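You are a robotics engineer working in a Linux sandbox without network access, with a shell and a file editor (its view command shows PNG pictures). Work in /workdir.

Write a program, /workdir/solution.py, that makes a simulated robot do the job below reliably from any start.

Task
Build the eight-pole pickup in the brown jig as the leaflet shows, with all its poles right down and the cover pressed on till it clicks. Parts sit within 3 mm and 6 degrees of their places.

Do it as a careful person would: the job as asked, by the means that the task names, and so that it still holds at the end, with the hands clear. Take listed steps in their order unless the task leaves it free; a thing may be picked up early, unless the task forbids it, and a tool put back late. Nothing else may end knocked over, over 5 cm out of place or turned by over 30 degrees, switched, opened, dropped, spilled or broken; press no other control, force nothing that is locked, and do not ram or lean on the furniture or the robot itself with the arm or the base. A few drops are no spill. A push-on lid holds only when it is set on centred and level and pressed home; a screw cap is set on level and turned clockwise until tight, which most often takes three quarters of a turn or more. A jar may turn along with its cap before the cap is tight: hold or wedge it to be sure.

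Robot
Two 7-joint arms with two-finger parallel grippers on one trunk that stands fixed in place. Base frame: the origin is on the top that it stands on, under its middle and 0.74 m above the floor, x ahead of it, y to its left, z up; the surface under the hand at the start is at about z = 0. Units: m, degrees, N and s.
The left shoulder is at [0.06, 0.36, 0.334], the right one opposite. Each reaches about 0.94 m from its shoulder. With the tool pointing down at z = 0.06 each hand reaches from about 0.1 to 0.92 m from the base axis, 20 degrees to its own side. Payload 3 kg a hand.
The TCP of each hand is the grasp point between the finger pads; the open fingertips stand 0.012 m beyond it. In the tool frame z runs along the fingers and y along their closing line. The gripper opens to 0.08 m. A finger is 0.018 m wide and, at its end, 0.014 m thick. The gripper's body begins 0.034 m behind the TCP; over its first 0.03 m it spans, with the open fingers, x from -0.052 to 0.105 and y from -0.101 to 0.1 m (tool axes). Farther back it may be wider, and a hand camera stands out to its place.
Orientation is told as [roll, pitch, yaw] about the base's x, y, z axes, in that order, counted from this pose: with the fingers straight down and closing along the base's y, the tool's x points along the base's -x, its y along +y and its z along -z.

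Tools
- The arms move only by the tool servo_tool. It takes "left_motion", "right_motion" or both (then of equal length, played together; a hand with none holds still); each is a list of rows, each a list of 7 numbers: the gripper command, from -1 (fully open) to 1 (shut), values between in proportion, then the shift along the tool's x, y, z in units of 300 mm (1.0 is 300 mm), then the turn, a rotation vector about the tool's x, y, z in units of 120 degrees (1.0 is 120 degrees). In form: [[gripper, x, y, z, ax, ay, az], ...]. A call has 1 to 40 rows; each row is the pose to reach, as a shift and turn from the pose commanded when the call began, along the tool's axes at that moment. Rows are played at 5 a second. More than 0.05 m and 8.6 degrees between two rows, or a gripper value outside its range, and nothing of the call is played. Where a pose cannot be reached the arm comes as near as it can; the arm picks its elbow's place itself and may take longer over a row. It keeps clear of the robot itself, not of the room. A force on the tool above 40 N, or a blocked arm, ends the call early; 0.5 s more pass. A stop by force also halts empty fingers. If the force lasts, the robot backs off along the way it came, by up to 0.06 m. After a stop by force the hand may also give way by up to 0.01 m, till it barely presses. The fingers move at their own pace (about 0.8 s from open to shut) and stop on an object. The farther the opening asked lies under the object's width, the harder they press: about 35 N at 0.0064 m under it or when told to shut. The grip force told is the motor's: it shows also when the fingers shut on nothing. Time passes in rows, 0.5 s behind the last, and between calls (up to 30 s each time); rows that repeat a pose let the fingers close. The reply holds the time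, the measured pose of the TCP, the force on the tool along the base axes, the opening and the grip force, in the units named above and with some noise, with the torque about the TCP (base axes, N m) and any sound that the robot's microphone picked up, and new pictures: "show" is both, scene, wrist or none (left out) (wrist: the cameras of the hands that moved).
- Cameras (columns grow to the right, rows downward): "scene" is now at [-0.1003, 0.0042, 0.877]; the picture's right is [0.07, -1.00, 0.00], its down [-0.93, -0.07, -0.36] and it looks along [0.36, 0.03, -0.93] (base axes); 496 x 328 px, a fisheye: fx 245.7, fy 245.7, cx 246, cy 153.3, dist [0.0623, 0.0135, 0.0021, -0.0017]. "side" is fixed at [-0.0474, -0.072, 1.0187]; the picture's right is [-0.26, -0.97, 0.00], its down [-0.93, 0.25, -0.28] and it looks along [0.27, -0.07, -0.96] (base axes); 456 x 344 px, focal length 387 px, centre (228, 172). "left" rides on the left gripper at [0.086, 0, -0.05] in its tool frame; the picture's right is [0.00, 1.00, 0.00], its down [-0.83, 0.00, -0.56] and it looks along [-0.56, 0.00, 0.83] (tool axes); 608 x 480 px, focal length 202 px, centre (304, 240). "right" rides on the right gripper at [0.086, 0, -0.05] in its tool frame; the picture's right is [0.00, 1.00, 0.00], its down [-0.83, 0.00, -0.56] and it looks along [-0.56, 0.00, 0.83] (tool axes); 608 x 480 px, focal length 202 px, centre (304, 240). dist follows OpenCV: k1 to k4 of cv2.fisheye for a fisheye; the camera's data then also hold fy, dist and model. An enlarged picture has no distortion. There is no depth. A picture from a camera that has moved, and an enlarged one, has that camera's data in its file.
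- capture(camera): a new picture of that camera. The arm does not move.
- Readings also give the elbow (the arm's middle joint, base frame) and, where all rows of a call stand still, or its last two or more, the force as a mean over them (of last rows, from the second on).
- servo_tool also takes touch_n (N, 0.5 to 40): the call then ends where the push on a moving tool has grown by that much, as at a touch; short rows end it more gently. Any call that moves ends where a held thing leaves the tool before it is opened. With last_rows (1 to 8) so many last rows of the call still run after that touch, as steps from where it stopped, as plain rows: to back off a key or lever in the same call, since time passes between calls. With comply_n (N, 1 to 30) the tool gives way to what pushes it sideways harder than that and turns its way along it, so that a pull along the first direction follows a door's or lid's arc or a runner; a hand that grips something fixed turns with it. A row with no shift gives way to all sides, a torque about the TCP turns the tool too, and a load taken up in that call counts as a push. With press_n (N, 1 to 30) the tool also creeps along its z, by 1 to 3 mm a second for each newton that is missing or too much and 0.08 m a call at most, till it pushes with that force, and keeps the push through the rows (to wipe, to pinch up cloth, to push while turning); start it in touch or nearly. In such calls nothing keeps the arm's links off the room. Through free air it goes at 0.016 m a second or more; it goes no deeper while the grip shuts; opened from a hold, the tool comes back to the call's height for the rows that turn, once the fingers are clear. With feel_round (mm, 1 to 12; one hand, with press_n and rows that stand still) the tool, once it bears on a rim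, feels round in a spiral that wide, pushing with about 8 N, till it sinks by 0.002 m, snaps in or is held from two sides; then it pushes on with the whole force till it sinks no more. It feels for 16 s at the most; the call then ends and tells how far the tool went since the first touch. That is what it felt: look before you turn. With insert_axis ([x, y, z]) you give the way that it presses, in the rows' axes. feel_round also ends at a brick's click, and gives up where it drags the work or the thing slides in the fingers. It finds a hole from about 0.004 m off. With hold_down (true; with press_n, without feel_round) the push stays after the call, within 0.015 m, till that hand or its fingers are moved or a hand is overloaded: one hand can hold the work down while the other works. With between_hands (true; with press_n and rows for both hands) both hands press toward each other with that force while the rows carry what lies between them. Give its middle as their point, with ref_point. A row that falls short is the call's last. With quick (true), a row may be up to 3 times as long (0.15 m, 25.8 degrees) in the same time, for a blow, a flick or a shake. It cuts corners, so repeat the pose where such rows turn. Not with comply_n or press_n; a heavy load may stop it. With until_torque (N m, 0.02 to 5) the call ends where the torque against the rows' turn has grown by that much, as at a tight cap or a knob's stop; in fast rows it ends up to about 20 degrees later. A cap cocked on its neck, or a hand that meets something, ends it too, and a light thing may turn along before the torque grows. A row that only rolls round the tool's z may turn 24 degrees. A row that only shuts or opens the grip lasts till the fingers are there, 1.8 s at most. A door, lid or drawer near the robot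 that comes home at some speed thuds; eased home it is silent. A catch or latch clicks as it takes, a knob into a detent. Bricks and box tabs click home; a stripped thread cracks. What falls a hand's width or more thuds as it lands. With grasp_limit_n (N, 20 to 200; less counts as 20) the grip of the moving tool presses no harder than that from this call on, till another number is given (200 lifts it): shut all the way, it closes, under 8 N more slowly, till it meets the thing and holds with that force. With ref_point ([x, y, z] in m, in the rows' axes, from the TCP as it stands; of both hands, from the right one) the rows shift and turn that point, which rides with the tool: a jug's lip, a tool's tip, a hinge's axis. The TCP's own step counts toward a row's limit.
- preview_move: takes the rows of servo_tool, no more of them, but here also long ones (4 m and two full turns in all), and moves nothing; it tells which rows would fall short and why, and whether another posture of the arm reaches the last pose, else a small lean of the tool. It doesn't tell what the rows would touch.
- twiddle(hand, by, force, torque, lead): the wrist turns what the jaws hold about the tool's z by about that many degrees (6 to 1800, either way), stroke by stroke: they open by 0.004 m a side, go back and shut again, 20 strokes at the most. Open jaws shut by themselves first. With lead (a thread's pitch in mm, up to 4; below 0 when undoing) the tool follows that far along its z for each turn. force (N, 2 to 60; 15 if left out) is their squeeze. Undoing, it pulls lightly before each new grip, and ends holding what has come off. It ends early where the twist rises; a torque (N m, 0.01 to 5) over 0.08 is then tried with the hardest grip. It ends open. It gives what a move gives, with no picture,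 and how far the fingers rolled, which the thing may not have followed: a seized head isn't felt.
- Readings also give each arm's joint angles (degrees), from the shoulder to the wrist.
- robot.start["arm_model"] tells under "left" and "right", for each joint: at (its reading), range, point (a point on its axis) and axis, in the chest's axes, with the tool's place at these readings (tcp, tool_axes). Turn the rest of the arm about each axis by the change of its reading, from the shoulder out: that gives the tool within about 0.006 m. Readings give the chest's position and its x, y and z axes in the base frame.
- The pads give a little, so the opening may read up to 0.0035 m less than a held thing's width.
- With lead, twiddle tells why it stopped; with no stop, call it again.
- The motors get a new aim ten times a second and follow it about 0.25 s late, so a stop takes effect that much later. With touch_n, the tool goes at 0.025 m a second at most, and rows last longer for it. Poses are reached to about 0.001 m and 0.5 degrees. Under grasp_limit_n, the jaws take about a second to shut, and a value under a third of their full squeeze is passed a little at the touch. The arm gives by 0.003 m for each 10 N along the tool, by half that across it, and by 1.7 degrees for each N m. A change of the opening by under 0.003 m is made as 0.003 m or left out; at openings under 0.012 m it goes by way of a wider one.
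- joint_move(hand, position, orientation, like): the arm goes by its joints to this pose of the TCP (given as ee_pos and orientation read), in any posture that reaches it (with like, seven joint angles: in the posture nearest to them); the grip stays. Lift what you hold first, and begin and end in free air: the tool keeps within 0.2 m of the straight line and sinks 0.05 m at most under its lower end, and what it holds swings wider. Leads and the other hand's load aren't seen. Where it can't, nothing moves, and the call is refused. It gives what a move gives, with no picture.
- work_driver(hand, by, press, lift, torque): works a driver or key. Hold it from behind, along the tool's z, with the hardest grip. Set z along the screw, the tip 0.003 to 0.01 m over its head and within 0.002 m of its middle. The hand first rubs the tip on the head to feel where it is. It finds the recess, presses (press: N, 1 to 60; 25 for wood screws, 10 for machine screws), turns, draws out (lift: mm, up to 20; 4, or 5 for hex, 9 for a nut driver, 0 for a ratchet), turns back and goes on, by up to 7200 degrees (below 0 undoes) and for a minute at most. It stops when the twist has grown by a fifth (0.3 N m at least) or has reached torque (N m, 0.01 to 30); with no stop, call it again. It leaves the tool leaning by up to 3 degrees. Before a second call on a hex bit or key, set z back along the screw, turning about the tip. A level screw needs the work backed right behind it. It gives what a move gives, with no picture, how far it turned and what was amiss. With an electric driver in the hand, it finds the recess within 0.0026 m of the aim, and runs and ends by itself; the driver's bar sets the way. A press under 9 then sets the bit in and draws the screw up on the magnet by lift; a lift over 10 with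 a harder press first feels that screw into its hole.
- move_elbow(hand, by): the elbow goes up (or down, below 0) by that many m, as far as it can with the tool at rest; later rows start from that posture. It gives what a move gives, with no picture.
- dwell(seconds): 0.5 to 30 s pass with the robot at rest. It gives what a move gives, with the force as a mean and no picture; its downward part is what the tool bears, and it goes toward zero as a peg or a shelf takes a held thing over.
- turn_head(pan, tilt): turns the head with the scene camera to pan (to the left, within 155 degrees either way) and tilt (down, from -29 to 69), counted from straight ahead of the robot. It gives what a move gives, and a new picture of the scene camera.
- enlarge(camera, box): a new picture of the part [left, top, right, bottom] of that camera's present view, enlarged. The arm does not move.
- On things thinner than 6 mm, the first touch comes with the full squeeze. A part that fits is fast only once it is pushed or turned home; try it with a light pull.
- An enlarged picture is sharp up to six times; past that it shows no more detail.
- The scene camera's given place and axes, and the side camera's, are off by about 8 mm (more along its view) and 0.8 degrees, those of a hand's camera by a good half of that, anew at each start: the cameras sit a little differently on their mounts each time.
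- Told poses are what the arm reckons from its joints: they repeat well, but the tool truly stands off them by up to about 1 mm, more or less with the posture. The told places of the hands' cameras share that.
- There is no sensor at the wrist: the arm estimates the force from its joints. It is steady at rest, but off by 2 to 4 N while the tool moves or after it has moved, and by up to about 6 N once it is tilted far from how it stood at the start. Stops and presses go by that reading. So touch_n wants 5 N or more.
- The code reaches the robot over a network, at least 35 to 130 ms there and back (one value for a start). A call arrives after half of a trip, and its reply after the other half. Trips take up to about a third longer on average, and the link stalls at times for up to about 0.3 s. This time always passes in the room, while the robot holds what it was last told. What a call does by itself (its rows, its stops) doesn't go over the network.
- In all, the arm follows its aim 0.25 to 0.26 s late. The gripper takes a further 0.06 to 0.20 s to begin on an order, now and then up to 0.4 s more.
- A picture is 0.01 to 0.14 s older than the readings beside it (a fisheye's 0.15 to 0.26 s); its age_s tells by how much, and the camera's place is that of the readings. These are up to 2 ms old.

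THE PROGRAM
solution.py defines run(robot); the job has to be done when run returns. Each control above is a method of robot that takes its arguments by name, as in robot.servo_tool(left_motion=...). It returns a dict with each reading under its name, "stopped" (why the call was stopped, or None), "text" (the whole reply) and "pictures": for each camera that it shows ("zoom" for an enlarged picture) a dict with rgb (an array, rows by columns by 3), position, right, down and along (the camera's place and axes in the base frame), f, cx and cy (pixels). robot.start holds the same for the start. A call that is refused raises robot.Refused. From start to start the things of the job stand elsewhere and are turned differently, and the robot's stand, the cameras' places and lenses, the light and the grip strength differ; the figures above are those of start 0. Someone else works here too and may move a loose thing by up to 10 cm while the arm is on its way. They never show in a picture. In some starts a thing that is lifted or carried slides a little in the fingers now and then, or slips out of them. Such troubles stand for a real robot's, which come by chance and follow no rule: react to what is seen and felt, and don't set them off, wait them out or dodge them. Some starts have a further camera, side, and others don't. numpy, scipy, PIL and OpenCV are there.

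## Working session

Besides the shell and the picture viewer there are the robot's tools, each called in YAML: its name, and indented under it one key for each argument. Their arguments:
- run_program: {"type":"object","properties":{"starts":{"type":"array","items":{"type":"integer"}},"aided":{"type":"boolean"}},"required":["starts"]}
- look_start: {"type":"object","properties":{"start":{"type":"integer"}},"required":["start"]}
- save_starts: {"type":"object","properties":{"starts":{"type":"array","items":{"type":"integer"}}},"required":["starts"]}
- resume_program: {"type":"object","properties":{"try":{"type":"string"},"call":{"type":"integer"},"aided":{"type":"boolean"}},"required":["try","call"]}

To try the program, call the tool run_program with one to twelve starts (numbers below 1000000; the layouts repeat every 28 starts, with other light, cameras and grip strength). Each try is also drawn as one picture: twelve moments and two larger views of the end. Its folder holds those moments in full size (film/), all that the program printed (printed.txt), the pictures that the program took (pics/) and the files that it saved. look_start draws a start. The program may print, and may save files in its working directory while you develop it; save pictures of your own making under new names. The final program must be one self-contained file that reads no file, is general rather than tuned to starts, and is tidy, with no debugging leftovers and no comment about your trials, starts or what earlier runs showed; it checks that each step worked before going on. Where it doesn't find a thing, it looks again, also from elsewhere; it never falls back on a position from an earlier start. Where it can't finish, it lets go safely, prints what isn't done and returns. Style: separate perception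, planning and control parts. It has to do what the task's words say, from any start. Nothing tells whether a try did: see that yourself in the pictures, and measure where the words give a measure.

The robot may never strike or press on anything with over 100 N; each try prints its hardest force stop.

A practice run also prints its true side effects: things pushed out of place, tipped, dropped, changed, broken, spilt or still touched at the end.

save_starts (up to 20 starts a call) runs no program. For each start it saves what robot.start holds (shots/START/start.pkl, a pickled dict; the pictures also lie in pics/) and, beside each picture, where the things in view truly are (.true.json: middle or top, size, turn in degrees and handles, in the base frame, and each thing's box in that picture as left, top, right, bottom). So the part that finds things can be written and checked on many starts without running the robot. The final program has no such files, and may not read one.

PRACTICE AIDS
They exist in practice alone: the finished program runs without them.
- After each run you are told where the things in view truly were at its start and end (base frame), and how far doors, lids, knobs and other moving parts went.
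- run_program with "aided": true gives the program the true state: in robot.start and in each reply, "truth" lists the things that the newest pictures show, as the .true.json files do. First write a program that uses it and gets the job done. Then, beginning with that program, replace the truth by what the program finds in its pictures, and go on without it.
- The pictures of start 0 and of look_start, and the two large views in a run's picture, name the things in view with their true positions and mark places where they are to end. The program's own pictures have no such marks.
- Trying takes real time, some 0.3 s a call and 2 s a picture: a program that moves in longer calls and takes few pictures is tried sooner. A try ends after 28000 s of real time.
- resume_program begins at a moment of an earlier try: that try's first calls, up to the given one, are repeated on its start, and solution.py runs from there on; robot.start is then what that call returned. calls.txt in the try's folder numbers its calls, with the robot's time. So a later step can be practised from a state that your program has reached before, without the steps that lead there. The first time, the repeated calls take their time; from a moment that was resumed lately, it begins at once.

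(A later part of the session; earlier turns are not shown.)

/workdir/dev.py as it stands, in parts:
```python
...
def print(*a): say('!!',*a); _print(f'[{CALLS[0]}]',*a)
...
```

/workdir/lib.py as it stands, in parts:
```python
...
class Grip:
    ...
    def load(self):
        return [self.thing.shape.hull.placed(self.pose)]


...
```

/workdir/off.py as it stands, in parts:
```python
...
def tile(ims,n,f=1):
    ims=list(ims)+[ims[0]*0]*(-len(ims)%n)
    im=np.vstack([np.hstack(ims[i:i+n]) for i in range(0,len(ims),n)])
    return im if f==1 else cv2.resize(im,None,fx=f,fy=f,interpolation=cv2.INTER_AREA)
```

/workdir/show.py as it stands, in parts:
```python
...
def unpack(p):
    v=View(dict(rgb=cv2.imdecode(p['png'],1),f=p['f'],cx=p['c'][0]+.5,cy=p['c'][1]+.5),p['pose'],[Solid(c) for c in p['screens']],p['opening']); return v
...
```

```bash
cd /workdir && cat src/50_kinematics.py && sed -n 1,300p src/60_planning.py
```

```text
# =============================================================================
# Planning: the arms' reach
# =============================================================================

def spin(axis, angles):
    """Rotation matrices about one axis, for an array of angles in radians."""
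    cross = np.cross(np.eye(3), axis)
    angles = np.asarray(angles)[..., None, None]
    return np.eye(3) + np.sin(angles) * cross + (1 - np.cos(angles)) * cross @ cross


def turned(rotations, vectors):
    return (rotations @ np.asarray(vectors)[..., None])[..., 0]


def angle_about(axis, start, end):
    return np.arctan2(np.cross(start, end) @ axis, (start * end).sum(axis=-1) - (start @ axis) * (end @ axis))


def two_turns(outer, inner, start, end, branch):
    """Angles about two square axes, the inner one first, that take start to end; NaN if none do."""
    along_outer, along_inner = end @ outer, start @ inner
    rest = (start * start).sum(axis=-1) - along_outer ** 2 - along_inner ** 2
    across = branch * np.sqrt(np.where(rest >= 0, rest, np.nan))
    middle = along_outer[..., None] * outer + along_inner[..., None] * inner + across[..., None] * np.cross(outer, inner)
    return angle_about(outer, middle, end), angle_about(inner, start, middle)


class Linkage:
    """Kinematics of one arm, from the model that the robot tells."""

    def __init__(self, start, hand):
        model = start["arm_model"][hand]
        chest = frame(np.array(start["chest axes"]).T, 1000 * np.array(start["chest position"]))
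        self.rest, self.limits = np.array(model["at"]), np.array(model["range"])
        self.points = transform(chest, 1000 * np.array(model["point"]))
        self.axes = unit(np.array(model["axis"]) @ chest[:3, :3].T)
        tool = Rotation.from_matrix(np.array(model["tool_axes"]).T).as_matrix()
        self.tool = chest @ frame(tool, 1000 * np.array(model["tcp"]))
        self.shoulder = self.points[1]

    def postures(self, tool):
        """All postures that put the tool there, with the last joint in steps of four degrees."""
        shoulder, elbow, wrist, flange = self.points[[1, 3, 5, 6]]
        last = np.radians(np.arange(*self.limits[6], 4.0) - self.rest[6])
        last, wrist_branch, shoulder_branch = (grid.ravel() for grid in np.meshgrid(last, (-1, 1), (-1, 1)))
        move = tool @ inverse(self.tool)
        rotation = move[:3, :3] @ spin(self.axes[6], -last)
        reach = transform(move, flange) + turned(rotation, wrist - flange) - shoulder
        upper, fore = shoulder - elbow, wrist - elbow
        cosine = (upper @ upper + fore @ fore - (reach ** 2).sum(axis=1)) / (
            2 * np.linalg.norm(upper) * np.linalg.norm(fore))
        opened = angle_about(self.axes[3], fore, upper)
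        bend = opened - np.sign(opened) * np.arccos(np.where(np.abs(cosine) <= 1, cosine, np.nan))
        back = elbow + turned(spin(self.axes[3], -bend), upper) - wrist
        roll, pitch = two_turns(self.axes[4], self.axes[5], turned(rotation.transpose(0, 2, 1), -reach), back,
                                wrist_branch)
        ball = rotation @ spin(self.axes[5], -pitch) @ spin(self.axes[4], -roll) @ spin(self.axes[3], -bend)
        pan, lift = two_turns(self.axes[0], self.axes[1], np.tile(self.axes[2], (len(last), 1)), ball @ self.axes[2],
                              shoulder_branch)
        twisted = spin(self.axes[1], -lift) @ spin(self.axes[0], -pan) @ ball @ self.axes[1]
        twist = angle_about(self.axes[2], self.axes[1], twisted)
        joints = self.rest + np.degrees(np.stack([pan, lift, twist, bend, roll, pitch, last], axis=1))
        middle = self.limits.mean(axis=1)
        joints = (joints - middle + 180) % 360 - 180 + middle
        return joints[self.slack(joints) > 0]

    def slack(self, joints):
        """Degrees left to the nearest joint limit."""
        return np.minimum(joints - self.limits[:, 0], self.limits[:, 1] - joints).min(axis=-1)

    def skeleton(self, joints):
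        """The joints' places and the tool's pose, for an array of postures."""
        joints = np.atleast_2d(joints)
        rotation, shift = np.tile(np.eye(3), (len(joints), 1, 1)), np.zeros((len(joints), 3))
        places = []
        for point, axis, angles in zip(self.points, self.axes, np.radians(joints - self.rest).T):
            places.append(rotation @ point + shift)
            rotation = rotation @ spin(axis, angles)
            shift = places[-1] - rotation @ point
        moves = np.tile(np.eye(4), (len(joints), 1, 1))
        moves[:, :3, :3], moves[:, :3, 3] = rotation, shift
        return np.stack(places, axis=1), moves @ self.tool


COLUMNS = (((60, 360, 0), (60, 360, 333), 0), ((60, -360, 0), (60, -360, 333), 0), ((0, 0, 0), (-130, 0, 850), 25))
RIGHT_HOUSING = np.array([(71, -434, 333), (49, -286, 333)], float)
HAND_POINTS = np.vstack([*(BODY_SOLIDS[0].corners * (1, share, 1) for share in (1, 0.5, 0)),
                         BODY_SOLIDS[1].corners, BODY_SOLIDS[2].corners, [(0, 0, -130), (0, 0, -207), (0, 0, -250)]])
HAND_BERTH = np.r_[np.full(len(HAND_POINTS) - 11, 99.0), np.full(8, 104.0), np.full(3, 120.0)]
FOREARM_BERTH, HOUSING_BERTH = 183.0, 110.0
HEADROOM = 52.0
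DOUBTFUL, HOPELESS = 25.0, -12.0


class Reach:
    """Which postures of one arm keep clear of the robot itself and of the leaflets."""

    def __init__(self, linkage, bench):
        self.linkage, self.bench = linkage, bench
        self.refused, self._known = [], {}

    def clearance(self, joints):
        """Millimetres to spare in each of these postures, and the height of its elbow."""
        places, tools = self.linkage.skeleton(joints)
        hand = HAND_POINTS @ tools[:, :3, :3].transpose(0, 2, 1) + tools[:, None, :3, 3]
        elbow, wrist = places[:, 3], places[:, 5]
        forearm = wrist[:, None] + np.array([0, 0.15, 0.3, 0.6, 1.0])[:, None] * (elbow - wrist)[:, None]
        spare = [forearm[..., 2] - 125, elbow[:, 2:] - 200]
        for foot, top, slimmer in COLUMNS:
            axis = np.array(foot, float), np.array(top, float)
            spare.append(distance_to_segment(hand, *axis) - HAND_BERTH + slimmer)
            spare.append(distance_to_segment(forearm, *axis) - FOREARM_BERTH + 2 * slimmer)
        if self.linkage.shoulder[1] > 0:
            spare.append(distance_to_segment(hand[:, -2:], *RIGHT_HOUSING) - HOUSING_BERTH)
        spare += [leaflet.hull.distance(forearm) - 100 for leaflet in self.bench.leaflets]
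        return np.hstack(spare).min(axis=1), elbow[:, 2]

    def options(self, tool):
        """The clear postures that reach this pose, and how awkward each is."""
        joints = self.linkage.postures(tool)
        joints = joints[(self.linkage.slack(joints) > 4) & (joints[:, 3] > 37)]
        if not len(joints):
            return joints, np.zeros(0)
        spare, elbow = self.clearance(joints)
        shortages = np.stack([20 - self.linkage.slack(joints), 55 - joints[:, 3], 20 - spare, (420 - elbow) / 8])
        strain = ((shortages.clip(0) / 12) ** 2).sum(axis=0) + ((joints[:, [2, 4]] / 70) ** 2).sum(axis=1)
        return joints[spare > HOPELESS], (strain + 0.4 * (3 - spare).clip(0))[spare > HOPELESS]

    def near(self, tool, joints):
        """The clear posture for this pose that is the best to go to from the given one, or None."""
        options, strain = self.options(tool)
        return options[np.argmin(np.linalg.norm(options - joints, axis=1) / 15 + strain)] if len(options) else None

    def plain_turn(self, tool, joints):
        """The change of yaw on the way from this posture to the pose; None if the arm has to be rearranged."""
        goal = self.near(tool, joints)
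        if goal is None or np.abs(goal - joints)[[2, 4]].max() > 60 or min(goal[5], joints[5]) < 8:
            return None
        poses = self.linkage.skeleton(np.linspace(joints, goal, 20))[1]
        return wrapped(np.diff([station_of(pose)[3] for pose in poses])).sum()

    def best(self, tool):
        """The least strain and its posture for working at this pose and just above it."""
        key = tuple(station_of(tool).round())
        if key not in self._known:
            self._known[key] = np.inf, None
            low, low_strain = self.options(tool)
            high, high_strain = self.options(raised(tool, HEADROOM)) if len(low) else (low, low_strain)
            if len(high):
                change = np.linalg.norm(low[:, None] - high, axis=2)
                strain = np.maximum(low_strain[:, None], high_strain) + ((change - 15).clip(0) / 10) ** 2
                if strain.min() < 18:
                    self._known[key] = strain.min(), low[strain.min(axis=1).argmin()]
        strain, posture = self._known[key]
        for other, spare in self.refused if posture is not None else ():
            if np.all(np.array(gap_between(tool, other)) < (25, 12)) and self.spare(posture) < spare + 3:
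                return np.inf, None
        return strain, posture

    def spare(self, posture):
        return min(self.clearance(posture)[0][0], DOUBTFUL)

    def refuse(self, tool, posture):
        """Rules out this pose and those near it that leave the arm no more room."""
        self.refused.append((tool, self.spare(posture)))


# ----------------------------------------------------------------------------- room for the hand

FOOT_OUTLINE = [(x, side * y) for side in (-1, 1) for x, y in ((73, 12), (62, 38), (10, 90), (-15, 98), (-150, 98))]
ARM_FEET = [Solid.prism(FOOT_OUTLINE, 0, 140).placed(motion(60, y)) for y in (-360, 360)]
CRUISING_HEIGHT = 40.0
FINGER_MARGIN, BODY_MARGIN = 1.0, 3.0


def way_up(tool):
    """The way out of a grasp: as near to straight up as the faces of the jaws allow."""
    return unit(UP - tool[2, 1] * tool[:3, 1])


class Room:
    """The solids that a hand has to keep clear of."""

    def __init__(self, bench, without=()):
        self.solids = [*ARM_FEET, *bench.guitar, *bench.jig.solids,
                       *(LEAFLET.hull.placed(leaflet.pose @ motion(-5)) for leaflet in bench.leaflets),
                       *(thing.hull for thing in bench.fixtures)]
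        for thing in bench.built + bench.loose:
            if thing not in without:
                self.solids += thing.solids if thing.shape is BASEPLATE else [thing.hull]
        self.lows = np.array([solid.low for solid in self.solids])
        self.highs = np.array([solid.high for solid in self.solids])
        self._admitted = {}

    def gap(self, solid, enough):
        """The distance to the nearest solid, if it is less than enough."""
        near = np.flatnonzero((np.maximum(self.lows - solid.high, solid.low - self.highs) < enough).all(axis=1))
        return min([enough, *(solid.separation(self.solids[k]) for k in near)])

    def spare(self, tool, opening, load=(), rise=0.0, enough=0.0):
        """Millimetres to spare beyond the margins, for a hand that may rise so far from here."""
        fingers = finger_solids(round(opening, 1))
        for solid, margin in [*((solid, FINGER_MARGIN) for solid in [*fingers, *load]),
                              *((solid, BODY_MARGIN) for solid in BODY_SOLIDS)]:
            solid = solid.placed(tool).swept(rise * way_up(tool)) if rise else solid.placed(tool)
            enough = min(self.gap(solid, enough + margin), solid.low[2]) - margin
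            if enough < 0:
                break
        return enough

    def admits(self, tool, opening, rise=25.0):
        key = (tool.tobytes(), opening, rise)
        if key not in self._admitted:
            self._admitted[key] = self.spare(tool, opening, rise=rise) >= 0
        return self._admitted[key]


def lowest_point(tool, load=()):
    return min(solid.placed(tool).low[2] for solid in [*finger_solids(20.0), *BODY_SOLIDS[:3], *load])


def passing_height(bench, *others):
    """The height at which a hand and its load pass over the parts, loose or built."""
    return max([CRUISING_HEIGHT, *(thing.hull.high[2] + 9 for thing in [*bench.built, *bench.loose, *others])])


def hovering(tool, floor, load=()):
    """The lowest pose on the way up from this one at which the hand and its load are over that floor."""
    way = way_up(tool)
    return shifted(tool, way / way[2] * max(0.0, floor - lowest_point(tool, load)))


# ----------------------------------------------------------------------------- routes

def between(start, end, stride=20.0, turn=10.0):
    """Poses from one station to another, the last included."""
    count = int(max(np.linalg.norm(end[:3] - start[:3]) / stride, np.abs(end[3:] - start[3:]).max() / turn)) + 1
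    return [tool_pose(*(start + (end - start) * (k + 1) / count)) for k in range(count)]


def is_free(room, poses, opening, load):
    """Whether the hand keeps its distance along the way, or at least as much as it has at the ends."""
    ends = (poses[0], poses[-1])
    wanted = min(room.spare(pose, opening, load, enough=6.0) for pose in ends) - 0.5
    floor = min(CRUISING_HEIGHT, *(lowest_point(pose, load) for pose in ends)) - 3
    return all(lowest_point(pose, load) > floor and room.spare(pose, opening, load, enough=6.0) >= wanted
               for pose in poses[1:-1])


def servo_routes(room, start, goal, turn, opening, load):
    """Paths of the tool that are free, the plainest first; turn is a hint of the change of yaw."""
    first, last = station_of(start), station_of(goal)
    last[3] = first[3] + turn + wrapped(last[3] - first[3] - turn)
    middle = (first + last) / 2
    for extra, via in itertools.product((0, 18, 45, 120), (None, (320, middle[1]), (370, middle[1]), (250, -150))):
        height = min(first[2], last[2]) + extra
        stations = [np.r_[end[:2], max(end[2], height), end[3:]] for end in (first, last)]
        if via is not None:
            stations[1:1] = [np.r_[via, end[2:]] for end in stations]
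        stations = [first, *stations, last]
        legs = [leg for leg in zip(stations, stations[1:]) if np.abs(leg[1] - leg[0]).max() > 0.5]
        if is_free(room, [start, *(pose for leg in legs for pose in between(*leg)), goal], opening, load):
            paths = [between(*leg, 150, 40) for leg in legs]
            yield [pose for path in paths for pose in [*path, path[-1]]][:-2] + [goal]


def joint_routes(room, reach, start, goal, opening, load):
    """Series of postures from one to another that are free, the shortest first."""
    def tool_at(joints):
        return reach.linkage.skeleton(joints)[1]

    def above(joints):
        tool = tool_at(joints)[0]
        outward = unit((tool[:3, 3] - reach.linkage.shoulder) * (1, 1, 0))
        lifted = (reach.near(shifted(tool, shift), joints) for shift in (90 * UP, 90 * UP + 70 * outward, 260 * UP))
        return [None, *(posture for posture in lifted if posture is not None)]

    hubs = [None]
    for place in ((300, 0.6 * reach.linkage.shoulder[1], 400), (330, 1.3 * reach.linkage.shoulder[1], 400)):
        hub = reach.best(tool_pose(*place))[1]
        if hub is not None:
            hubs.append(np.r_[hub[:6], (start[6] + goal[6]) / 2])
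    routes = [np.array([posture for posture in (start, *stops, goal) if posture is not None])
              for stops in itertools.product(above(start), hubs, above(goal))]
    for route in sorted(routes, key=lambda route: np.linalg.norm(np.diff(route, axis=0), axis=1).sum()):
        legs = [np.linspace(a, b, int(np.abs(b - a).max() / 5) + 2) for a, b in zip(route, route[1:])]
        spare = reach.clearance(np.vstack(legs))[0]
        if spare.min() > min(spare[0], 0) - 8 and is_free(room, tool_at(np.vstack(legs)), opening, load):
            yield [posture for leg in legs for posture in leg[:0:-12][::-1]]


# ----------------------------------------------------------------------------- moves

@dataclass(frozen=True)
class Handling:
    """How a kind of part is taken, dragged and set in."""
    flank: float     # height of the sides that it is held by
    tips: tuple      # heights of the fingertips over its foot
    offsets: tuple   # places of the grip along it
    back: tuple      # height of the face that the fingertips drag it by, and their opening
    mouth: float     # height over its seat at which it begins to enter
    entry: float     # how far it has to have entered before it is let go

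    @property
    def drop(self):
        """The greatest height over its seat at which it may be let go."""
        return self.mouth - self.entry


HANDLING = {
    BASEPLATE: Handling(8.0, (1.5, 3.8), (0, 6, -6, 15, -15, 25, -25, 34, -34), (2.2, 2.0), 2.85, 2.5),
    MAGNET: Handling(6.0, (3.3,), (0, 8, -8, 16, -16, 23, -23), (6.0, 22.0), 4.7, 1.4),
    COIL: Handling(12.0, (7.0,), (0, 10, -10, 20, -20, 28, -28), (12.0, 36.0), 10.0, 3.5),
    POLE: Handling(24.0, (15.0, 18.5), (0,), (24.0, 0.0), 17.8, 6.0),
    COVER: Handling(16.0, (4.0, 9.0), (0, 10, -10, 20, -20, 32, -32), (16.0, 40.0), 19.5, 19.0),
}


@dataclass
class Stance:
    """A pose of the tool that is free and in reach."""
    tool: np.ndarray
    opening: float
    cost: float
    posture: np.ndarray


@dataclass
class Move:
    """A part is carried, or dragged, from where the hand meets it to where the hand leaves it."""
    hand: str
    thing: Thing
    hold: np.ndarray
    start: Stance
    end: Stance
    goal: np.ndarray
    cost: float
    seat: Seat = None
    drags: bool = False


def tip_to_tool(pitch):
    """Where the TCP is from the fingers' lowest corner, along and above the bench."""
    sine, cosine = np.sin(np.radians(abs(pitch))), np.cos(np.radians(pitch))
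    return np.sign(pitch) * (FINGERTIP * sine - 9 * cosine), FINGERTIP * cosine + 9 * sine


def width_in(shape, hold):
    """How wide a part is between jaws that are placed so."""
    return np.abs(hold[:3, 1]) @ np.r_[shape.size[:2], HANDLING[shape].flank]


def holds_on(thing, goal):
    """Poses of the tool in the frame of a part that is to go to the goal, each with a cost."""
    if thing.lies:
        return holds_on_lying_pole(not Thing(POLE, goal).lies)
    handling = HANDLING[thing.shape]
    grounds = [(0.3 * rank, motion(z=tip)) for rank, tip in enumerate(handling.tips)]
    for roll, overlap in itertools.product((0, 10, -10, 20, -20), (6, 3)) if thing.has_fallen and thing.shape is not POLE else ():
        rolled = motion(z=handling.flank / 2, rx=roll)
        edge = transform(inverse(rolled), [(0, side * thing.shape.size[1] / 2, handling.flank) for side in (-1, 1)])[:, 2].min()
        grounds.append((abs(roll) / 8 + 3 / overlap, rolled @ motion(z=edge - overlap)))
    return [(cost + ((pitch - 4) / 18) ** 2 + (offset / 18) ** 2, ground @ tool_pose(offset, 0, tip_to_tool(pitch)[1], 0, pitch))
            for pitch in (0, 10, -10, 20, -20, 30, -27, 40, -33) for offset in handling.offsets for cost, ground in grounds]


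def holds_on_lying_pole(to_stand):
    """Steep holds near one end let a pole be stood up; any hold that spans it will do to lay it elsewhere."""
    def hold(along, skew, pitch, aside=0.0):
        ahead, above = tip_to_tool(pitch)
        return inverse(LYING_POLE) @ motion(along, rz=skew) @ tool_pose(ahead + aside, 0, 0.8 + above, 0, pitch)

    if to_stand:
        return [(cost, hold(8, 180 * (pitch < 0), pitch)) for cost, pitch in ((0, 47), (0.5, 50), (1, 43), (3, -26))]
    pitches = (0, 15, -15, 30, -27)
    across = [((pitch / 18) ** 2 + abs(along) / 8, hold(along, 0, pitch)) for pitch in pitches for along in (0, 6, -6, 10, -10)]
    endwise = [(1.5 + (pitch / 18) ** 2 + abs(aside) / 8, hold(0, 90, pitch, aside))
               for pitch in pitches for aside in ((0, 6.5, -6.5) if abs(pitch) < 20 else (0,))]
    askew = [(4 + (pitch / 18) ** 2 + abs(aside) / 2, hold(0, skew, pitch, aside - tip_to_tool(pitch)[0]))
             for pitch in (0, 10, -10) for skew in (18, -18, 36, -36, 54, -54, 72, -72) for aside in (0, 3, -3)]
    return across + endwise + askew
```

```bash
cd /workdir && sed -n 300,545p src/60_planning.py; cat x4.py; cat x3.py; cat tr.sh
```

```text
def likenesses(shape, pose):
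    """The poses in which a part is the same as in this one."""
    if Thing(shape, pose).lies:
        return [motion(*transform(pose, (0, 0, 12)), rz=np.degrees(np.arctan2(y, x))) @ motion(ry=np.degrees(np.arccos(z)))
                @ motion(z=-12) for x, y, z in (pose[:3, 2], -pose[:3, 2])]
    return [pose @ motion(rz=turn) for turn in range(0, 360, 15 if shape is POLE else 180)]


def nearest_likeness(shape, pose, other):
    return min(likenesses(shape, pose), key=lambda likeness: gap_between(likeness, other)[1])


def levelled(tool, foot):
    """The tool turned towards upright about a part's foot, as far as the part still rights itself when let go."""
    yaw, pitch = station_of(tool)[3:5]
    pitch += np.clip(np.clip(pitch, -31, 45) - pitch, -13, 13)
    turned_tool = tool_pose(*foot, yaw, pitch) @ inverse(frame(tool[:3, :3], foot)) @ tool
    return hovering(raised(turned_tool, gap_between(tool, turned_tool)[1] / 12), 1.1)


def lowest_release(room, shape, tool):
    """The least lift over this pose at which the fingers have room to open, and their opening."""
    for lift in np.arange(0, HANDLING[shape].drop + 1.1, 0.5):
        for opening in shape.size[1] + np.array([7.0, 4.5]):
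            if room.admits(raised(tool, lift), opening):
                return lift, opening
    return None, None


class Planner:
    """Chooses the next move towards getting a part into its seat."""

    def __init__(self, bench, arms):
        self.bench, self.arms = bench, arms
        self.reach = {hand: Reach(arm.linkage, bench) for hand, arm in arms.items()}
        self.hand, self.tried = "left", []

    def forget_refusals(self):
        for reach in self.reach.values():
            reach.refused.clear()

    def stance(self, hand, tool, room, openings):
        """The stance with the first of these openings that there is room for, or None."""
        for rank, opening in enumerate(openings):
            if room.admits(tool, opening):
                strain, posture = self.reach[hand].best(tool)
                return None if posture is None else Stance(tool, opening, strain + rank, posture)
        return None

    def releases(self, hand, shape, hold, goal, room, seated):
        """The part's poses and the stances that let it go at the goal, or as high over a seat as it may be."""
        for pose in likenesses(shape, goal):
            tool = raised(pose @ hold, HANDLING[shape].drop) if seated else levelled(pose @ hold, pose[:3, 3])
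            stance = self.stance(hand, tool, room, width_in(shape, hold) + np.array([7.0, 4.5]))
            if stance:
                yield pose, stance

    def ways_to_take(self, thing, goal, room, limit):
        """Effort, hand, hold and stances of each way that costs less than the limit; the plainest first."""
        choices = [(cost + 2.5 * (hand != self.hand), hand, hold) for cost, hold in holds_on(thing, goal) for hand in HANDS]
        poses = likenesses(thing.shape, thing.pose)
        for effort, hand, hold in sorted(choices, key=lambda choice: choice[0]):
            if effort >= limit():
                return
            openings = width_in(thing.shape, hold) + np.array([11.0, 7.0, 4.5])
            stances = [self.stance(hand, pose @ hold, room, openings) for pose in poses]
            stances = [stance for stance in stances if stance and effort + stance.cost < limit()]
            if stances:
                yield effort, hand, hold, stances

    def can_take(self, thing, goal, room, limit):
        return any(self.ways_to_take(thing, goal, room, lambda: limit))

    def transfer(self, thing, goal, room, limit, seat=None):
        """The best way to carry a part to the goal at less than this cost, or None."""
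        best = None
        for effort, hand, hold, starts in self.ways_to_take(thing, goal, room, lambda: best.cost if best else limit):
            for (pose, end), start in itertools.product(self.releases(hand, thing.shape, hold, goal, room, bool(seat)), starts):
                way = np.linalg.norm(start.posture - end.posture) + np.linalg.norm(start.posture - self.arms[hand].joints) / 2
                cost = effort + start.cost + end.cost + way / 300 + self.reluctance(start.tool)
                if cost < (best.cost if best else limit):
                    best = Move(hand, thing, hold, start, end, pose, cost, seat)
        return best

    def reluctance(self, tool):
        """A cost on what has been tried before."""
        return 1.5 * sum(np.all(np.array(gap_between(tool, other)) < (5, 8)) for other in self.tried)

    def is_handy(self, shape, pose, room):
        """Whether a part that lies so can be taken plainly, with room to spare."""
        tip, opening = HANDLING[shape].tips[0], shape.size[1] + 13
        tools = (pose @ motion(rz=turn) @ tool_pose(offset, 0, tip + tip_to_tool(pitch)[1], 0, pitch)
                 for pitch in (0, 20) for offset in (0, 16, -16) for turn in (0, 180))
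        return any(room.admits(tool, opening) and min(self.reach[hand].best(tool)[0] for hand in HANDS) < 5
                   for tool in tools)

    def free_spots(self, thing, origin, room, shun=None):
        """Poses on the open bench for this part, the roomy ones near the origin first."""
        (_, low), (_, high) = self.bench.area(200)
        spots = [motion(x, y, rz=yaw) for x in range(120, 420, 20) for y in np.arange(low, high, 20)
                 for yaw in ((0,) if thing.shape is POLE else (0, 45, 90, 135))]
        spine = np.linspace(-0.5, 0.5, 5)[:, None] * (thing.shape.size[0] - thing.shape.size[1], 0, 0) + 3 * UP
        points = np.array([transform(spot, spine) for spot in spots])
        space = np.min([solid.distance(points).min(axis=1) for solid in room.solids], axis=0) - thing.shape.size[1] / 2
        places = points[:, 2]
        costs = np.linalg.norm(places - origin, axis=1) / 8 - np.minimum(space, 35)
        if shun is not None:
            costs += (120 - np.linalg.norm(places - shun.place, axis=1)).clip(0)
        return [spots[k] for k in np.argsort(costs) if space[k] > 15]

    def relay(self, thing, seat):
        """A move to a spot from which the part can go into its seat."""
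        room, moves = Room(self.bench, [thing]), []
        if not self.can_take(thing, seat.pose, room, 18):
            return None
        for spot in self.free_spots(thing, (thing.place + seat.pose[:3, 3]) / 2, room)[:120:2]:
            onward = self.transfer(Thing(thing.shape, spot), seat.pose, room, 8, seat)
            move = onward and self.transfer(thing, spot, room, min([30, *(move.cost for move in moves)]) - onward.cost)
            if move:
                move.cost += onward.cost
                moves.append(move)
            if len(moves) > 2:
                break
        return moves[-1] if moves else None

    def set_aside(self, thing, shun=None):
        """A move that sets a part on its foot on the open bench; a lying pole may first have to be laid elsewhere."""
        room = Room(self.bench, [thing])
        spots = self.free_spots(thing, thing.place, room, shun)
        handy = (spot for spot in spots[:120:2] if thing.shape is POLE or self.is_handy(thing.shape, spot, room))
        move = self.first_transfer(thing, handy, room)
        if move or not thing.lies:
            return move
        beds = ((spot @ motion(rz=yaw) @ LYING_POLE, spot) for spot in spots[:120:2] for yaw in range(0, 180, 30))
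        return self.first_transfer(thing, (bed for bed, spot in beds if self.transfer(Thing(POLE, bed), spot, room, 9)), room)

    def first_transfer(self, thing, goals, room):
        """The best way to one of the first goals that the part can be carried to."""
        moves = []
        for goal in goals:
            if not self.can_take(thing, goal, room, 16):
                break
            move = self.transfer(thing, goal, room, moves[-1].cost if moves else 22)
            moves += [move] if move else moves[-1:]
            if len(moves) > 5:
                break
        return moves[-1] if moves else None

    def places_for(self, move, grip):
        """Moves that end with a held part on the open bench."""
        shape, hold = grip.thing.shape, inverse(grip.pose)
        room, thing = Room(self.bench), Thing(shape, self.arms[move.hand].pose @ inverse(hold))
        for spot in self.free_spots(thing, thing.place, room)[:120:2]:
            goal = spot @ LYING_POLE if Thing(shape, move.goal).lies else spot
            for pose, end in self.releases(move.hand, shape, hold, goal, room, False):
                if end.cost < 8:
                    yield Move(move.hand, move.thing, hold, move.start, end, pose, end.cost)
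                    break

    def presses(self, thing, room):
        """Cost, hand, hold and stance of each way to put the fingertips on a part's back; the best first."""
        (height, opening), found = HANDLING[thing.shape].back, []
        for hand, side, skew, pitch, aside in itertools.product(
                HANDS, (90, -90), (0, 20, -20), (0, -12, 15, -22, 30, -28, 42), (0, 4, -4)):
            along, above = tip_to_tool(pitch)
            hold = motion(rz=side + skew) @ tool_pose(along + aside, 0, height + above, 0, pitch)
            stance = None if skew and aside else self.stance(hand, thing.pose @ hold, room, [opening])
            if stance:
                effort = 2.5 * (hand != self.hand) + (pitch / 15) ** 2 + abs(aside) / 3 + abs(skew) / 8
                found.append((effort + stance.cost + self.reluctance(stance.tool), hand, hold, stance))
        return sorted(found, key=lambda press: press[0])

    def drag(self, thing, room):
        """A move that draws a part along the bench by its back, to where it can be taken."""
        starts = self.presses(thing, room)[:24] if thing.shape is not POLE and not thing.has_fallen else []
        for poses in self.slides(thing, room) if starts else ():
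            for cost, hand, hold, start in starts:
                end = self.stance(hand, poses[-1] @ hold, room, [start.opening])
                if end and all(room.admits(pose @ hold, start.opening, 0) for pose in poses[:-1]):
                    return Move(hand, thing, hold, start, end, poses[-1], cost + end.cost, drags=True)
        return None

    def slides(self, thing, room):
        """Free ways along the bench after most of which the part is handy; the shortest first."""
        steps = [(far * np.cos(way), far * np.sin(way), turn) for far in (14, 24, 36, 50, 66, 84)
                 for way in np.radians(range(0, 360, 30)) for turn in (0, 25, -25, 50, -50, 75, -75)]
        snug = room.gap(thing.hull, 3.0) - 0.5
        for x, y, turn in sorted(steps, key=lambda step: np.hypot(*step[:2]) + 0.5 * abs(step[2])):
            poses = [shifted(thing.pose @ motion(rz=share * turn), (share * x, share * y, 0))
                     for share in (0.12, 0.25, 0.4, 0.55, 0.75, 1.0)]
            if (all(room.gap(thing.shape.hull.placed(pose), 3.0) >= snug for pose in poses[::-1])
                    and all(self.is_handy(thing.shape, pose, room) for pose in poses[-2:])):
                yield poses

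    def unblock(self, thing):
        """A move of a loose neighbour that keeps this part from being taken or dragged."""
        others = [other for other in self.bench.loose if other is not thing]
        others = sorted(others, key=lambda other: other.hull.separation(thing.hull))[:4]
        for group in [*([other] for other in others), others[:2], others]:
            room = Room(self.bench, [thing, *group])
            if self.can_take(thing, thing.pose, room, 12) or self.drag(thing, room):
                for other in group:
                    move = self.set_aside(other, thing) or self.drag(other, Room(self.bench, [other]))
                    if move:
                        return move
        return None

    def direct(self, things, seats, limit):
        best = None
        for seat in seats:
            for thing in things:
                room = Room(self.bench, [thing])
                best = self.transfer(thing, seat.pose, room, best.cost - 0.7 if best else limit, seat) or best
            if best:
                break
        return best

    def next_move(self, shape):
        """What has fallen onto something is cleared away first; then the part goes in, directly or not."""
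        here = self.arms[self.hand].pose[:3, 3]
        loose = sorted(self.bench.loose, key=lambda thing: np.linalg.norm(thing.place - here))
        heaped = sorted((thing for thing in loose if thing.has_fallen and thing.hull.high[2] > 11.5),
                        key=lambda thing: -thing.place[2])
        wanted = [thing for thing in loose if thing.shape is shape]
        seats = [seat for seat in self.bench.open_seats(shape) if not any(map(seat.holds, wanted))]
        ready = [thing for thing in wanted if seats and not thing.has_fallen]

        def moves():
            yield from map(self.set_aside, heaped)
            yield self.direct(ready, seats[:1], 3)
            yield self.direct(ready, seats[:2], 9)
            for thing in ready:
                yield self.relay(thing, seats[0])
                yield self.drag(thing, Room(self.bench, [thing]))
            yield self.direct(ready, seats, 25)
            yield from (self.set_aside(thing) for thing in wanted if thing.has_fallen and thing not in heaped)
            yield from map(self.unblock, wanted)

        return next(filter(None, moves()), None)

def run(robot):
    for n in ('servo_tool','joint_move','capture','enlarge','preview_move','dwell','move_elbow'):
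        wrap(robot,n,lambda r,*a,**k: CALLS.__setitem__(0,CALLS[0]+1))
    job=Job(robot); b=job.bench
    try:
        job.survey()
        for _ in range(6):
            if b.built: break
            try: job.advance(BASEPLATE)
            except Setback as s: job.survey()
        key=int(round(b.built[0].pose[1,3]))
        mode=MODES[min(MODES,key=lambda k:abs(k-robot.start['left_joint angles'][0]*10-robot.start['right_joint angles'][0]))]
        def insert(arm,move):
            seat,grip=move.seat,job.grip; thing=grip.thing; turn=motion(rz=yaw_of(inverse(seat.pose)@move.goal))
            _print('mode',mode,'hold',station_of(move.hold).round())
            for share in (1,.8,.6,.45,.3,.15,0):
                view=job.look_at_seat(arm,seat,thing); grip.follow_slide(arm.pose,view,b.screens(thing))
                tool=seat.pose@turn@motion(*(share*np.array(mode)))@inverse(grip.pose)
                arm.align(raised(tool,4),0.25,45); arm.lower(raised(tool,-4)); z0=arm.pose[2,3]-tool[2,3]
                for f in (20.,29.):
                    arm.press(f)
                    if arm.heard_click: break
                _print(share,'rel',motion_of(inverse(seat.pose@turn)@arm.pose@grip.pose),'z0',round(z0,2),'F',arm.force,arm.heard_click)
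                if arm.heard_click: break
                job.pilot.lift(arm,grip.load); thing.pose=arm.pose@grip.pose
            job.let_go(arm,60.); raise SystemError
        job.insert=insert
        for _ in range(6):
            try: job.advance(COVER)
            except Setback as s: _print(s); job.survey()
    except SystemError: pass
    except Exception: print(traceback.format_exc()[-900:])
    finally: open('trace.txt','w').write('\n'.join(TXT)+'\n')
MODES={294.1: (2.5, 0, 0, 0, 0, 0), 268.8: (0, 2.2, 0, 0, 0, 0), 238.2: (0, 0, 0, 0, 0, 3.0), 355.9: (-2.5, 0, 0, 0, 0, 0), 389.2: (0, 0, 0, 0, 0, -3.0), 282.6: (0, 0, 0, 0, 0, 0)}

# ---- practice data: parts let fall on the way
def run(robot):
    t0=time.time(); rng=np.random.default_rng(int(abs(robot.start['left_joint angles'][0]*1000+robot.start['pictures']['scene']['f']*100)))
    for n in ('servo_tool','joint_move','capture','enlarge','preview_move','dwell','move_elbow'):
        wrap(robot,n,lambda r,*a,**k: CALLS.__setitem__(0,CALLS[0]+1))
    TR={}
    def note(r,*a,**k):
        for t in r.get('truth') or []:
            if 'size' in t: TR[t['name'],tuple(t['centre'])]=t
    wrap(robot,'capture',note)
    job=Job(robot); b=job.bench
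    def survey():
        TR.clear(); job.survey(); LOG[-1]['truth']=list(TR.values())
    def drop(shape,lo):
        for th in sorted([t for t in b.loose if t.shape is shape],key=lambda t:rng.random())[:3]:
            room=Room(b,[th]); m=job.planner.transfer(th,raised(flattened(b.jig.pose),45),room,7)
            if m: break
        else: return
        arm=job.pilot.engage(m.hand); job.planner.hand=m.hand
        try:
            job.approach(arm,m); job.take(arm,m); job.pilot.lift(arm,job.grip.load)
            a=station_of(arm.aim); e=a.copy(); e[:2]=b.jig.pose[:2,3]+rng.uniform(-1,1,2)*(12,28); e[3]+=rng.uniform(-30,30)
            poses=arm.steps([tool_pose(*e)],30); k=int(len(poses)*rng.uniform(lo,1.0)); poses+=poses[-1:]*3
            rows=arm.rows(poses)
            for r in rows[max(k-1,0):]: r[0]=1-2*(shape.size[1]+12)/80
            arm.asked_opening=shape.size[1]+12; arm.reply=robot.servo_tool(**{arm.hand+'_motion':rows}); arm.aim=arm.pose; job.grip=None
            arm.follow([raised(arm.aim,25)])
        except Setback as s: print('skip',s); job.grip=None; arm.set_opening(40.,rest=4); arm.follow([raised(arm.aim,50)])
    def visit(truth):
        for t in truth:
            c=np.array(t['centre'])*1e3
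            if t['name'].split()[0] in ('steel','brass','flat','wound','cream') and (t.get('tilt',0)>3 or t.get('foot_top_z',[0])[0]>0.005) and all(np.linalg.norm(x.place-c)>4 for x in b.built):
                arm=job.pilot.engage('left'); y=t['yaw']+90*rng.integers(0,2)
                tool=min((tool_pose(c[0],c[1],max(68,c[2]+45),y+k) for k in (0,180)),key=lambda p:job.planner.reach['left'].best(p)[0]); s,post=job.planner.reach['left'].best(tool)
                if s<4:
                    try:
                        arm.asked_opening=25. if 'pole' in t['name'] else 60.; job.pilot.travel(arm,tool,post); r=t['size'][0]*500+14
                        LOG.append(dict(tag='visit',call=CALLS[0],truth=t,views=[pack(arm.look_at(Solid.box((-r,r),(-r,r),(-10,10)).corners+c))]))
                    except Setback as s: print('skip',s)
    try:
        survey(); stage=int(rng.choice([0,1,2,3,3,4,4,5,7])); print('stage',stage)
        for _ in range(stage+6):
            if len(b.built)>=stage: break
            try: job.advance(job.left_to_do()[0])
            except Setback as s: print('skip',s); survey()
        big=job.left_to_do()[0] if stage<4 else COVER
        for shape in ([big]+[POLE]*4 if stage<4 else [POLE]*5): drop(shape,0.45)
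        survey(); visit(LOG[-1]['truth'])
        for shape in ([COIL,MAGNET,COVER] if stage<2 else [COVER]): drop(shape,0.3)
        survey()
    except Exception: print(traceback.format_exc()[-900:])
    finally:
        _print('real',round(time.time()-t0),'calls',CALLS[0]); open('trace.txt','w').write('\n'.join(TXT)+'\n'); pickle.dump(LOG,open('log.pkl','wb'))
#!/bin/bash
# tr.sh dir from to : trace lines between calls
awk -v a=$2 -v b=$3 '{c=substr($1,2)+0; if(c>=a&&c<=b) print}' $1/trace.txt | sed 's/np.float64//g; s/  */ /g' | cut -c1-${4:-210}
```

View /workdir/v/a.png

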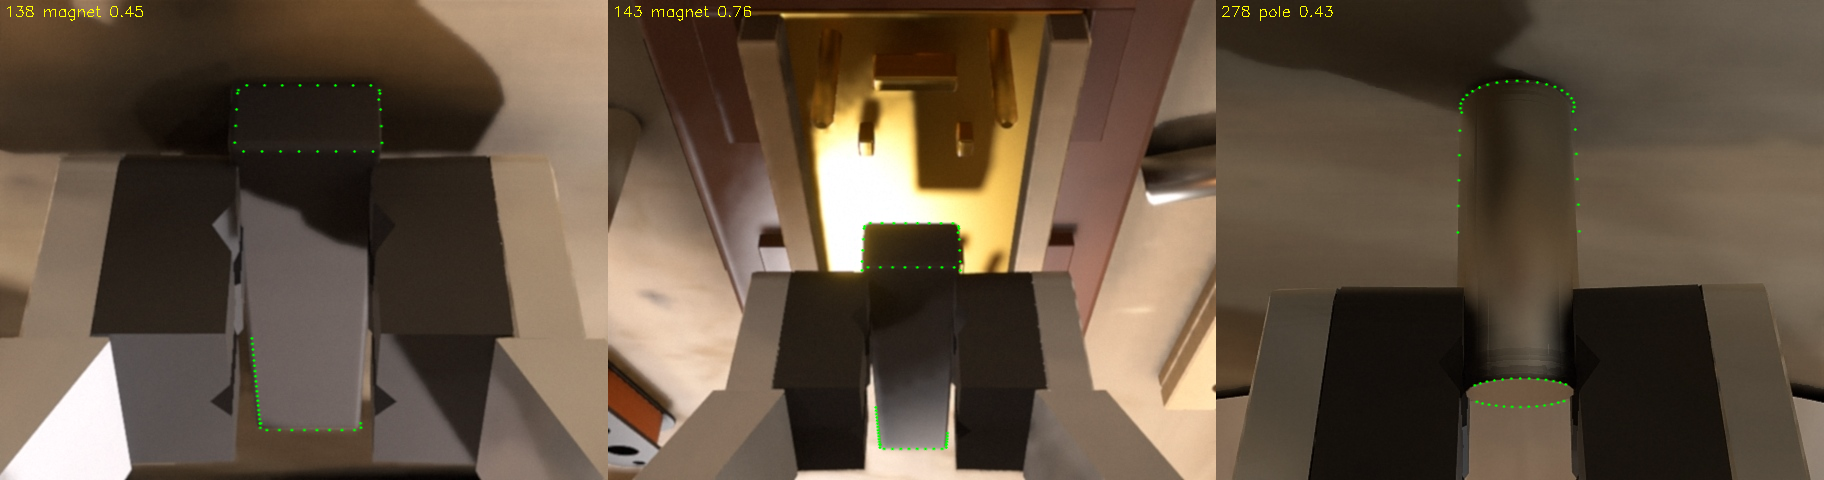

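```bash
cd /workdir && cat show.py; ls runs | tail -30; ls benches; grep -h "COVER\|cover" runs/022_start22/trace.txt | tail -8 | cut -c1-220
```

```text
# show.py run_dir call[:index] ...   overlays of logged fits
import sys,pickle,off
from lib import *
np.set_printoptions(suppress=True,precision=2,linewidth=200)
SH={s.name:s for s in (JIG,BASEPLATE,MAGNET,COIL,POLE,COVER,RACK,BOXES[0])}
def unpack(p):
    v=View(dict(rgb=cv2.imdecode(p['png'],1),f=p['f'],cx=p['c'][0]+.5,cy=p['c'][1]+.5),p['pose'],[Solid(c) for c in p['screens']],p['opening']); return v
def shape_of(e):
    if not e.get('obj'): return SH[e['shape']]
    s=Shape(e['shape'],SH[e['shape']].size); s.points,s.tangents=e['obj']; return s
def load(d): return pickle.load(open(d+'/log.pkl','rb'))
def overlay(v,items,text=''):
    im=v.rgb[:,:,::-1].copy()
    for shape,pose,screens,col in items:
        for u in Outline(v,shape,pose,screens).pixels: cv2.circle(im,(int(u[0]*16),int(u[1]*16)),12,col,-1,cv2.LINE_AA,4)
    cv2.putText(im,text,(4,16),0,.5,(0,255,255),1); return im
if __name__=='__main__':
    ims=[]
    for a in sys.argv[1:]:
        if '/' in a: L=load(a); continue
        plain=a.endswith('p'); a=a.rstrip('p'); c,*i=a.split(':'); E=[e for e in L if e['call']==int(c) and e['tag']!='survey']
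        if i: E=[E[int(i[0])]]
        v=unpack(E[0]['views'][0])
        ims.append(overlay(v,[] if plain else [(shape_of(e),e['fit'],[Solid(c) for c in e['screens']],col) for e,col in zip(E,[(0,255,0),(255,0,255),(255,255,0),(0,0,255)]*9)],f'{c} '+' '.join(f"{e['shape']} {e['support']:.2f}" for e in E)))
    cv2.imwrite('v/a.png',off.tile(ims,min(3 if len(ims)!=4 else 2,len(ims))))
020_start2
020_start21
020_start22
020_start23
020_start24
020_start25
020_start26
020_start3
021_start28
021_start29
021_start34
021_start35
021_start36
021_start37
021_start38
021_start39
021_start44
021_start46
022_start14
022_start21
022_start22
022_start23
022_start25
023_start22
024_start13
024_start17
024_start19
024_start20
024_start24
024_start26
14r.pkl
21r.pkl
22r.pkl
23r.pkl
25r.pkl
28a.pkl
28b.pkl
29a.pkl
29b.pkl
34a.pkl
34b.pkl
35a.pkl
35b.pkl
36a.pkl
36b.pkl
37a.pkl
37b.pkl
38a.pkl
38b.pkl
39a.pkl
39b.pkl
44a.pkl
44b.pkl
46a.pkl
46b.pkl
[606] !! Setback: no cover is found where it can be taken.
[642] MOVE cover None
[642] !! Setback: no cover is found where it can be taken.
[678] MOVE cover None
[678] !! Setback: no cover is found where it can be taken.
[714] MOVE cover None
[714] !! Setback: no cover is found where it can be taken.
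[714] !! Not put in: cover
```

```bash
cd /workdir && cat t_sv3.py; cat t_pl2.py; cat > q1.py <<'E'
import pickle,json,glob,numpy as np,collections
R=collections.defaultdict(list)
for s in range(28):
    f=sorted(glob.glob(f'shots/{s}/pics/*.true.json'))
    seen={}
    for g in f:
        d=json.load(open(g)); d=d if isinstance(d,list) else d.get('things',d)
        for t in d:
            if 'centre' in t: seen[t['name'],tuple(t['centre'])]=t
    for (n,c),t in seen.items(): R[n].append(c)
for n,c in R.items():
    c=np.array(c)*1e3; print(n,len(c),c.min(0).round(),c.max(0).round())
E
./py q1.py
```

```text
# replay logged surveys
import sys,time,lay,glob,re
from show import *
KEY=dict(baseplate='brass',magnet='flat',coil='wound',pole='steel',cover='cream')
for d in sys.argv[1:]:
    d,*idx=d.split(':'); E=[e for e in load(d) if e['tag']=='survey']; e=E[int(idx[0]) if idx else 0]; T=lay.things(int(d.split('start')[1])%28)
    b=Bench(); t0=time.time()
    if e['built']: b.jig=Thing(JIG,e['jig']); b.built=[Thing(SH[n],p) for n,p in e['built']]
    b.read_survey([unpack(p) for p in e['close']],[unpack(p) for p in e['wide']])
    err=lambda th:min([np.linalg.norm(np.array(t['centre'][:2])*1e3-th.place[:2]) for t in T if KEY[th.shape.name] in t['name']])
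    print(d,' '.join(f"{t.shape.name[:3]}{'L' if t.has_fallen else ''}{t.support:.2f}/{err(t):.0f}" for t in b.loose),'| miss',[s.name for s,_ in PARTS if b.missing(s)],[f'{t.shape.name}{t.support:.2f}' for t in b.fixtures],f'{time.time()-t0:.0f}s',flush=True)
import pickle,sys,time
from lib import *
np.set_printoptions(suppress=True,precision=0,linewidth=200)
SH={s.name:s for s,_ in PARTS}
def bench(n):
    d=pickle.load(open(f'benches/{n}.pkl','rb')); b=Bench()
    b.jig=Thing(JIG,d['jig']); b.loose=[Thing(SH[n],p) for n,p in d['loose']]; b.built=[Thing(SH[n],p) for n,p in d['built']]
    for t in b.built:
        if t.shape is POLE: t.mate=min((c for c in b.built if c.shape is COIL),key=lambda c:abs(transform(inverse(c.pose),t.place)[1]))
        else: t.mate=b.jig if t.shape is BASEPLATE else b.built[0]
    b.fixtures=[Thing([s for s in (RACK,*BOXES) if (s.size==z).all()][0],p) for z,p in d['fixtures']]
    b.leaflets=[Thing(LEAFLET,p) for p in d['leaflets']]; b.guitar=[Solid(c) for c in d['guitar']]
    return b
class FakeArm:
    def __init__(s,st,h): s.linkage=Linkage(st,h); s.pose=tool_pose(300,-100 if h=='left' else -500,330); s.joints=s.linkage.postures(s.pose)[0]
def planner(n):
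    st=pickle.load(open(f'shots/{int(n[:2])%28}/start.pkl','rb')); b=bench(n); A={h:FakeArm(st,h) for h in HANDS}; P=Planner(b,A)
    for h,a in A.items(): a.joints=P.reach[h].best(a.pose)[1]
    return b,P
def show(m):
    if not m: return 'NONE'
    s,e=station_of(m.start.tool),station_of(m.end.tool)
    return f"{m.hand[0].upper()}{m.cost:.0f} w{width_in(m.thing.shape,m.hold):.0f}+{m.start.opening-width_in(m.thing.shape,m.hold):.0f} p{s[4]:.0f}r{s[5]:.0f}>p{e[4]:.0f}{'L' if Thing(m.thing.shape,m.goal).lies else ''}"
if __name__=='__main__':
  for n in sys.argv[1:]:
    b,P=planner(n); out=[]
    for th in [t for t in b.loose if t.has_fallen and (t.shape is not POLE or n[-1]!='b')]:
        keep=b.loose; b.loose=[t for t in keep if t is th or not t.has_fallen]; t0=time.time(); m=P.set_aside(th); b.loose=keep
        out.append(f"{th.shape.name[:3]}{th.place.round().astype(int).tolist()}t{tilt_of(th.pose):.0f} {show(m)} {time.time()-t0:.0f}s")
    print(n,' | '.join(out),flush=True)
brass baseplate 28 [  97. -317.    9.] [246. -41.   9.]
flat ceramic magnet 28 [  88. -545.    3.] [ 358. -117.    3.]
wound copper coil 56 [  82. -539.    6.] [457. -43.   6.]
steel pole piece 171 [  72. -608.    5.] [469. -14.  12.]
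cream pickup cover 28 [ 236. -299.    8.] [411. -33.   8.]
boxed tuner set 26 [ 300. -675.   17.] [ 300. -575.   17.]
pickup leaflet 26 [ 570. -250.  133.] [ 596. -110.  133.]
carton leaflet 17 [ 504. -720.  133.] [ 504. -720.  133.]
boxed knob set 13 [ 300. -700.   15.] [ 300. -700.   15.]
boxed pickup 26 [ 225. -560.   18.] [ 225. -460.   18.]
brown shipping carton left bottom flap 2 [  30. -800.    8.] [  30. -800.    8.]
brown shipping carton left wall 2 [ 115. -800.    8.] [ 115. -800.    8.]
hardware leaflet 6 [614. 180. 133.] [614. 380. 133.]
brown shipping carton front bottom flap 2 [  26. -830.    2.] [  26. -830.    2.]
teal guitar body 6 [346. 121.  35.] [346. 221.  35.]
brown shipping carton left top flap 6 [ 200. -600.    8.] [ 200. -600.    8.]
brown shipping carton front top flap 2 [ 204. -630.    2.] [ 204. -630.    2.]
boxed bridge 1 [ 300. -820.   14.] [ 300. -820.   14.]
```

```bash
cd /workdir && cat > q2.py <<'E'
import sys,off
from show import *
L=[e for e in load(sys.argv[1]) if e['tag']=='survey']; e=L[int(sys.argv[2])]
ims=[unpack(p).rgb[:,:,::-1] for p in e['wide']]
cv2.imwrite('v/a.png',off.tile(ims,2))
E
./py q2.py runs/022_start21 -1
```

```text
(no output)
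```

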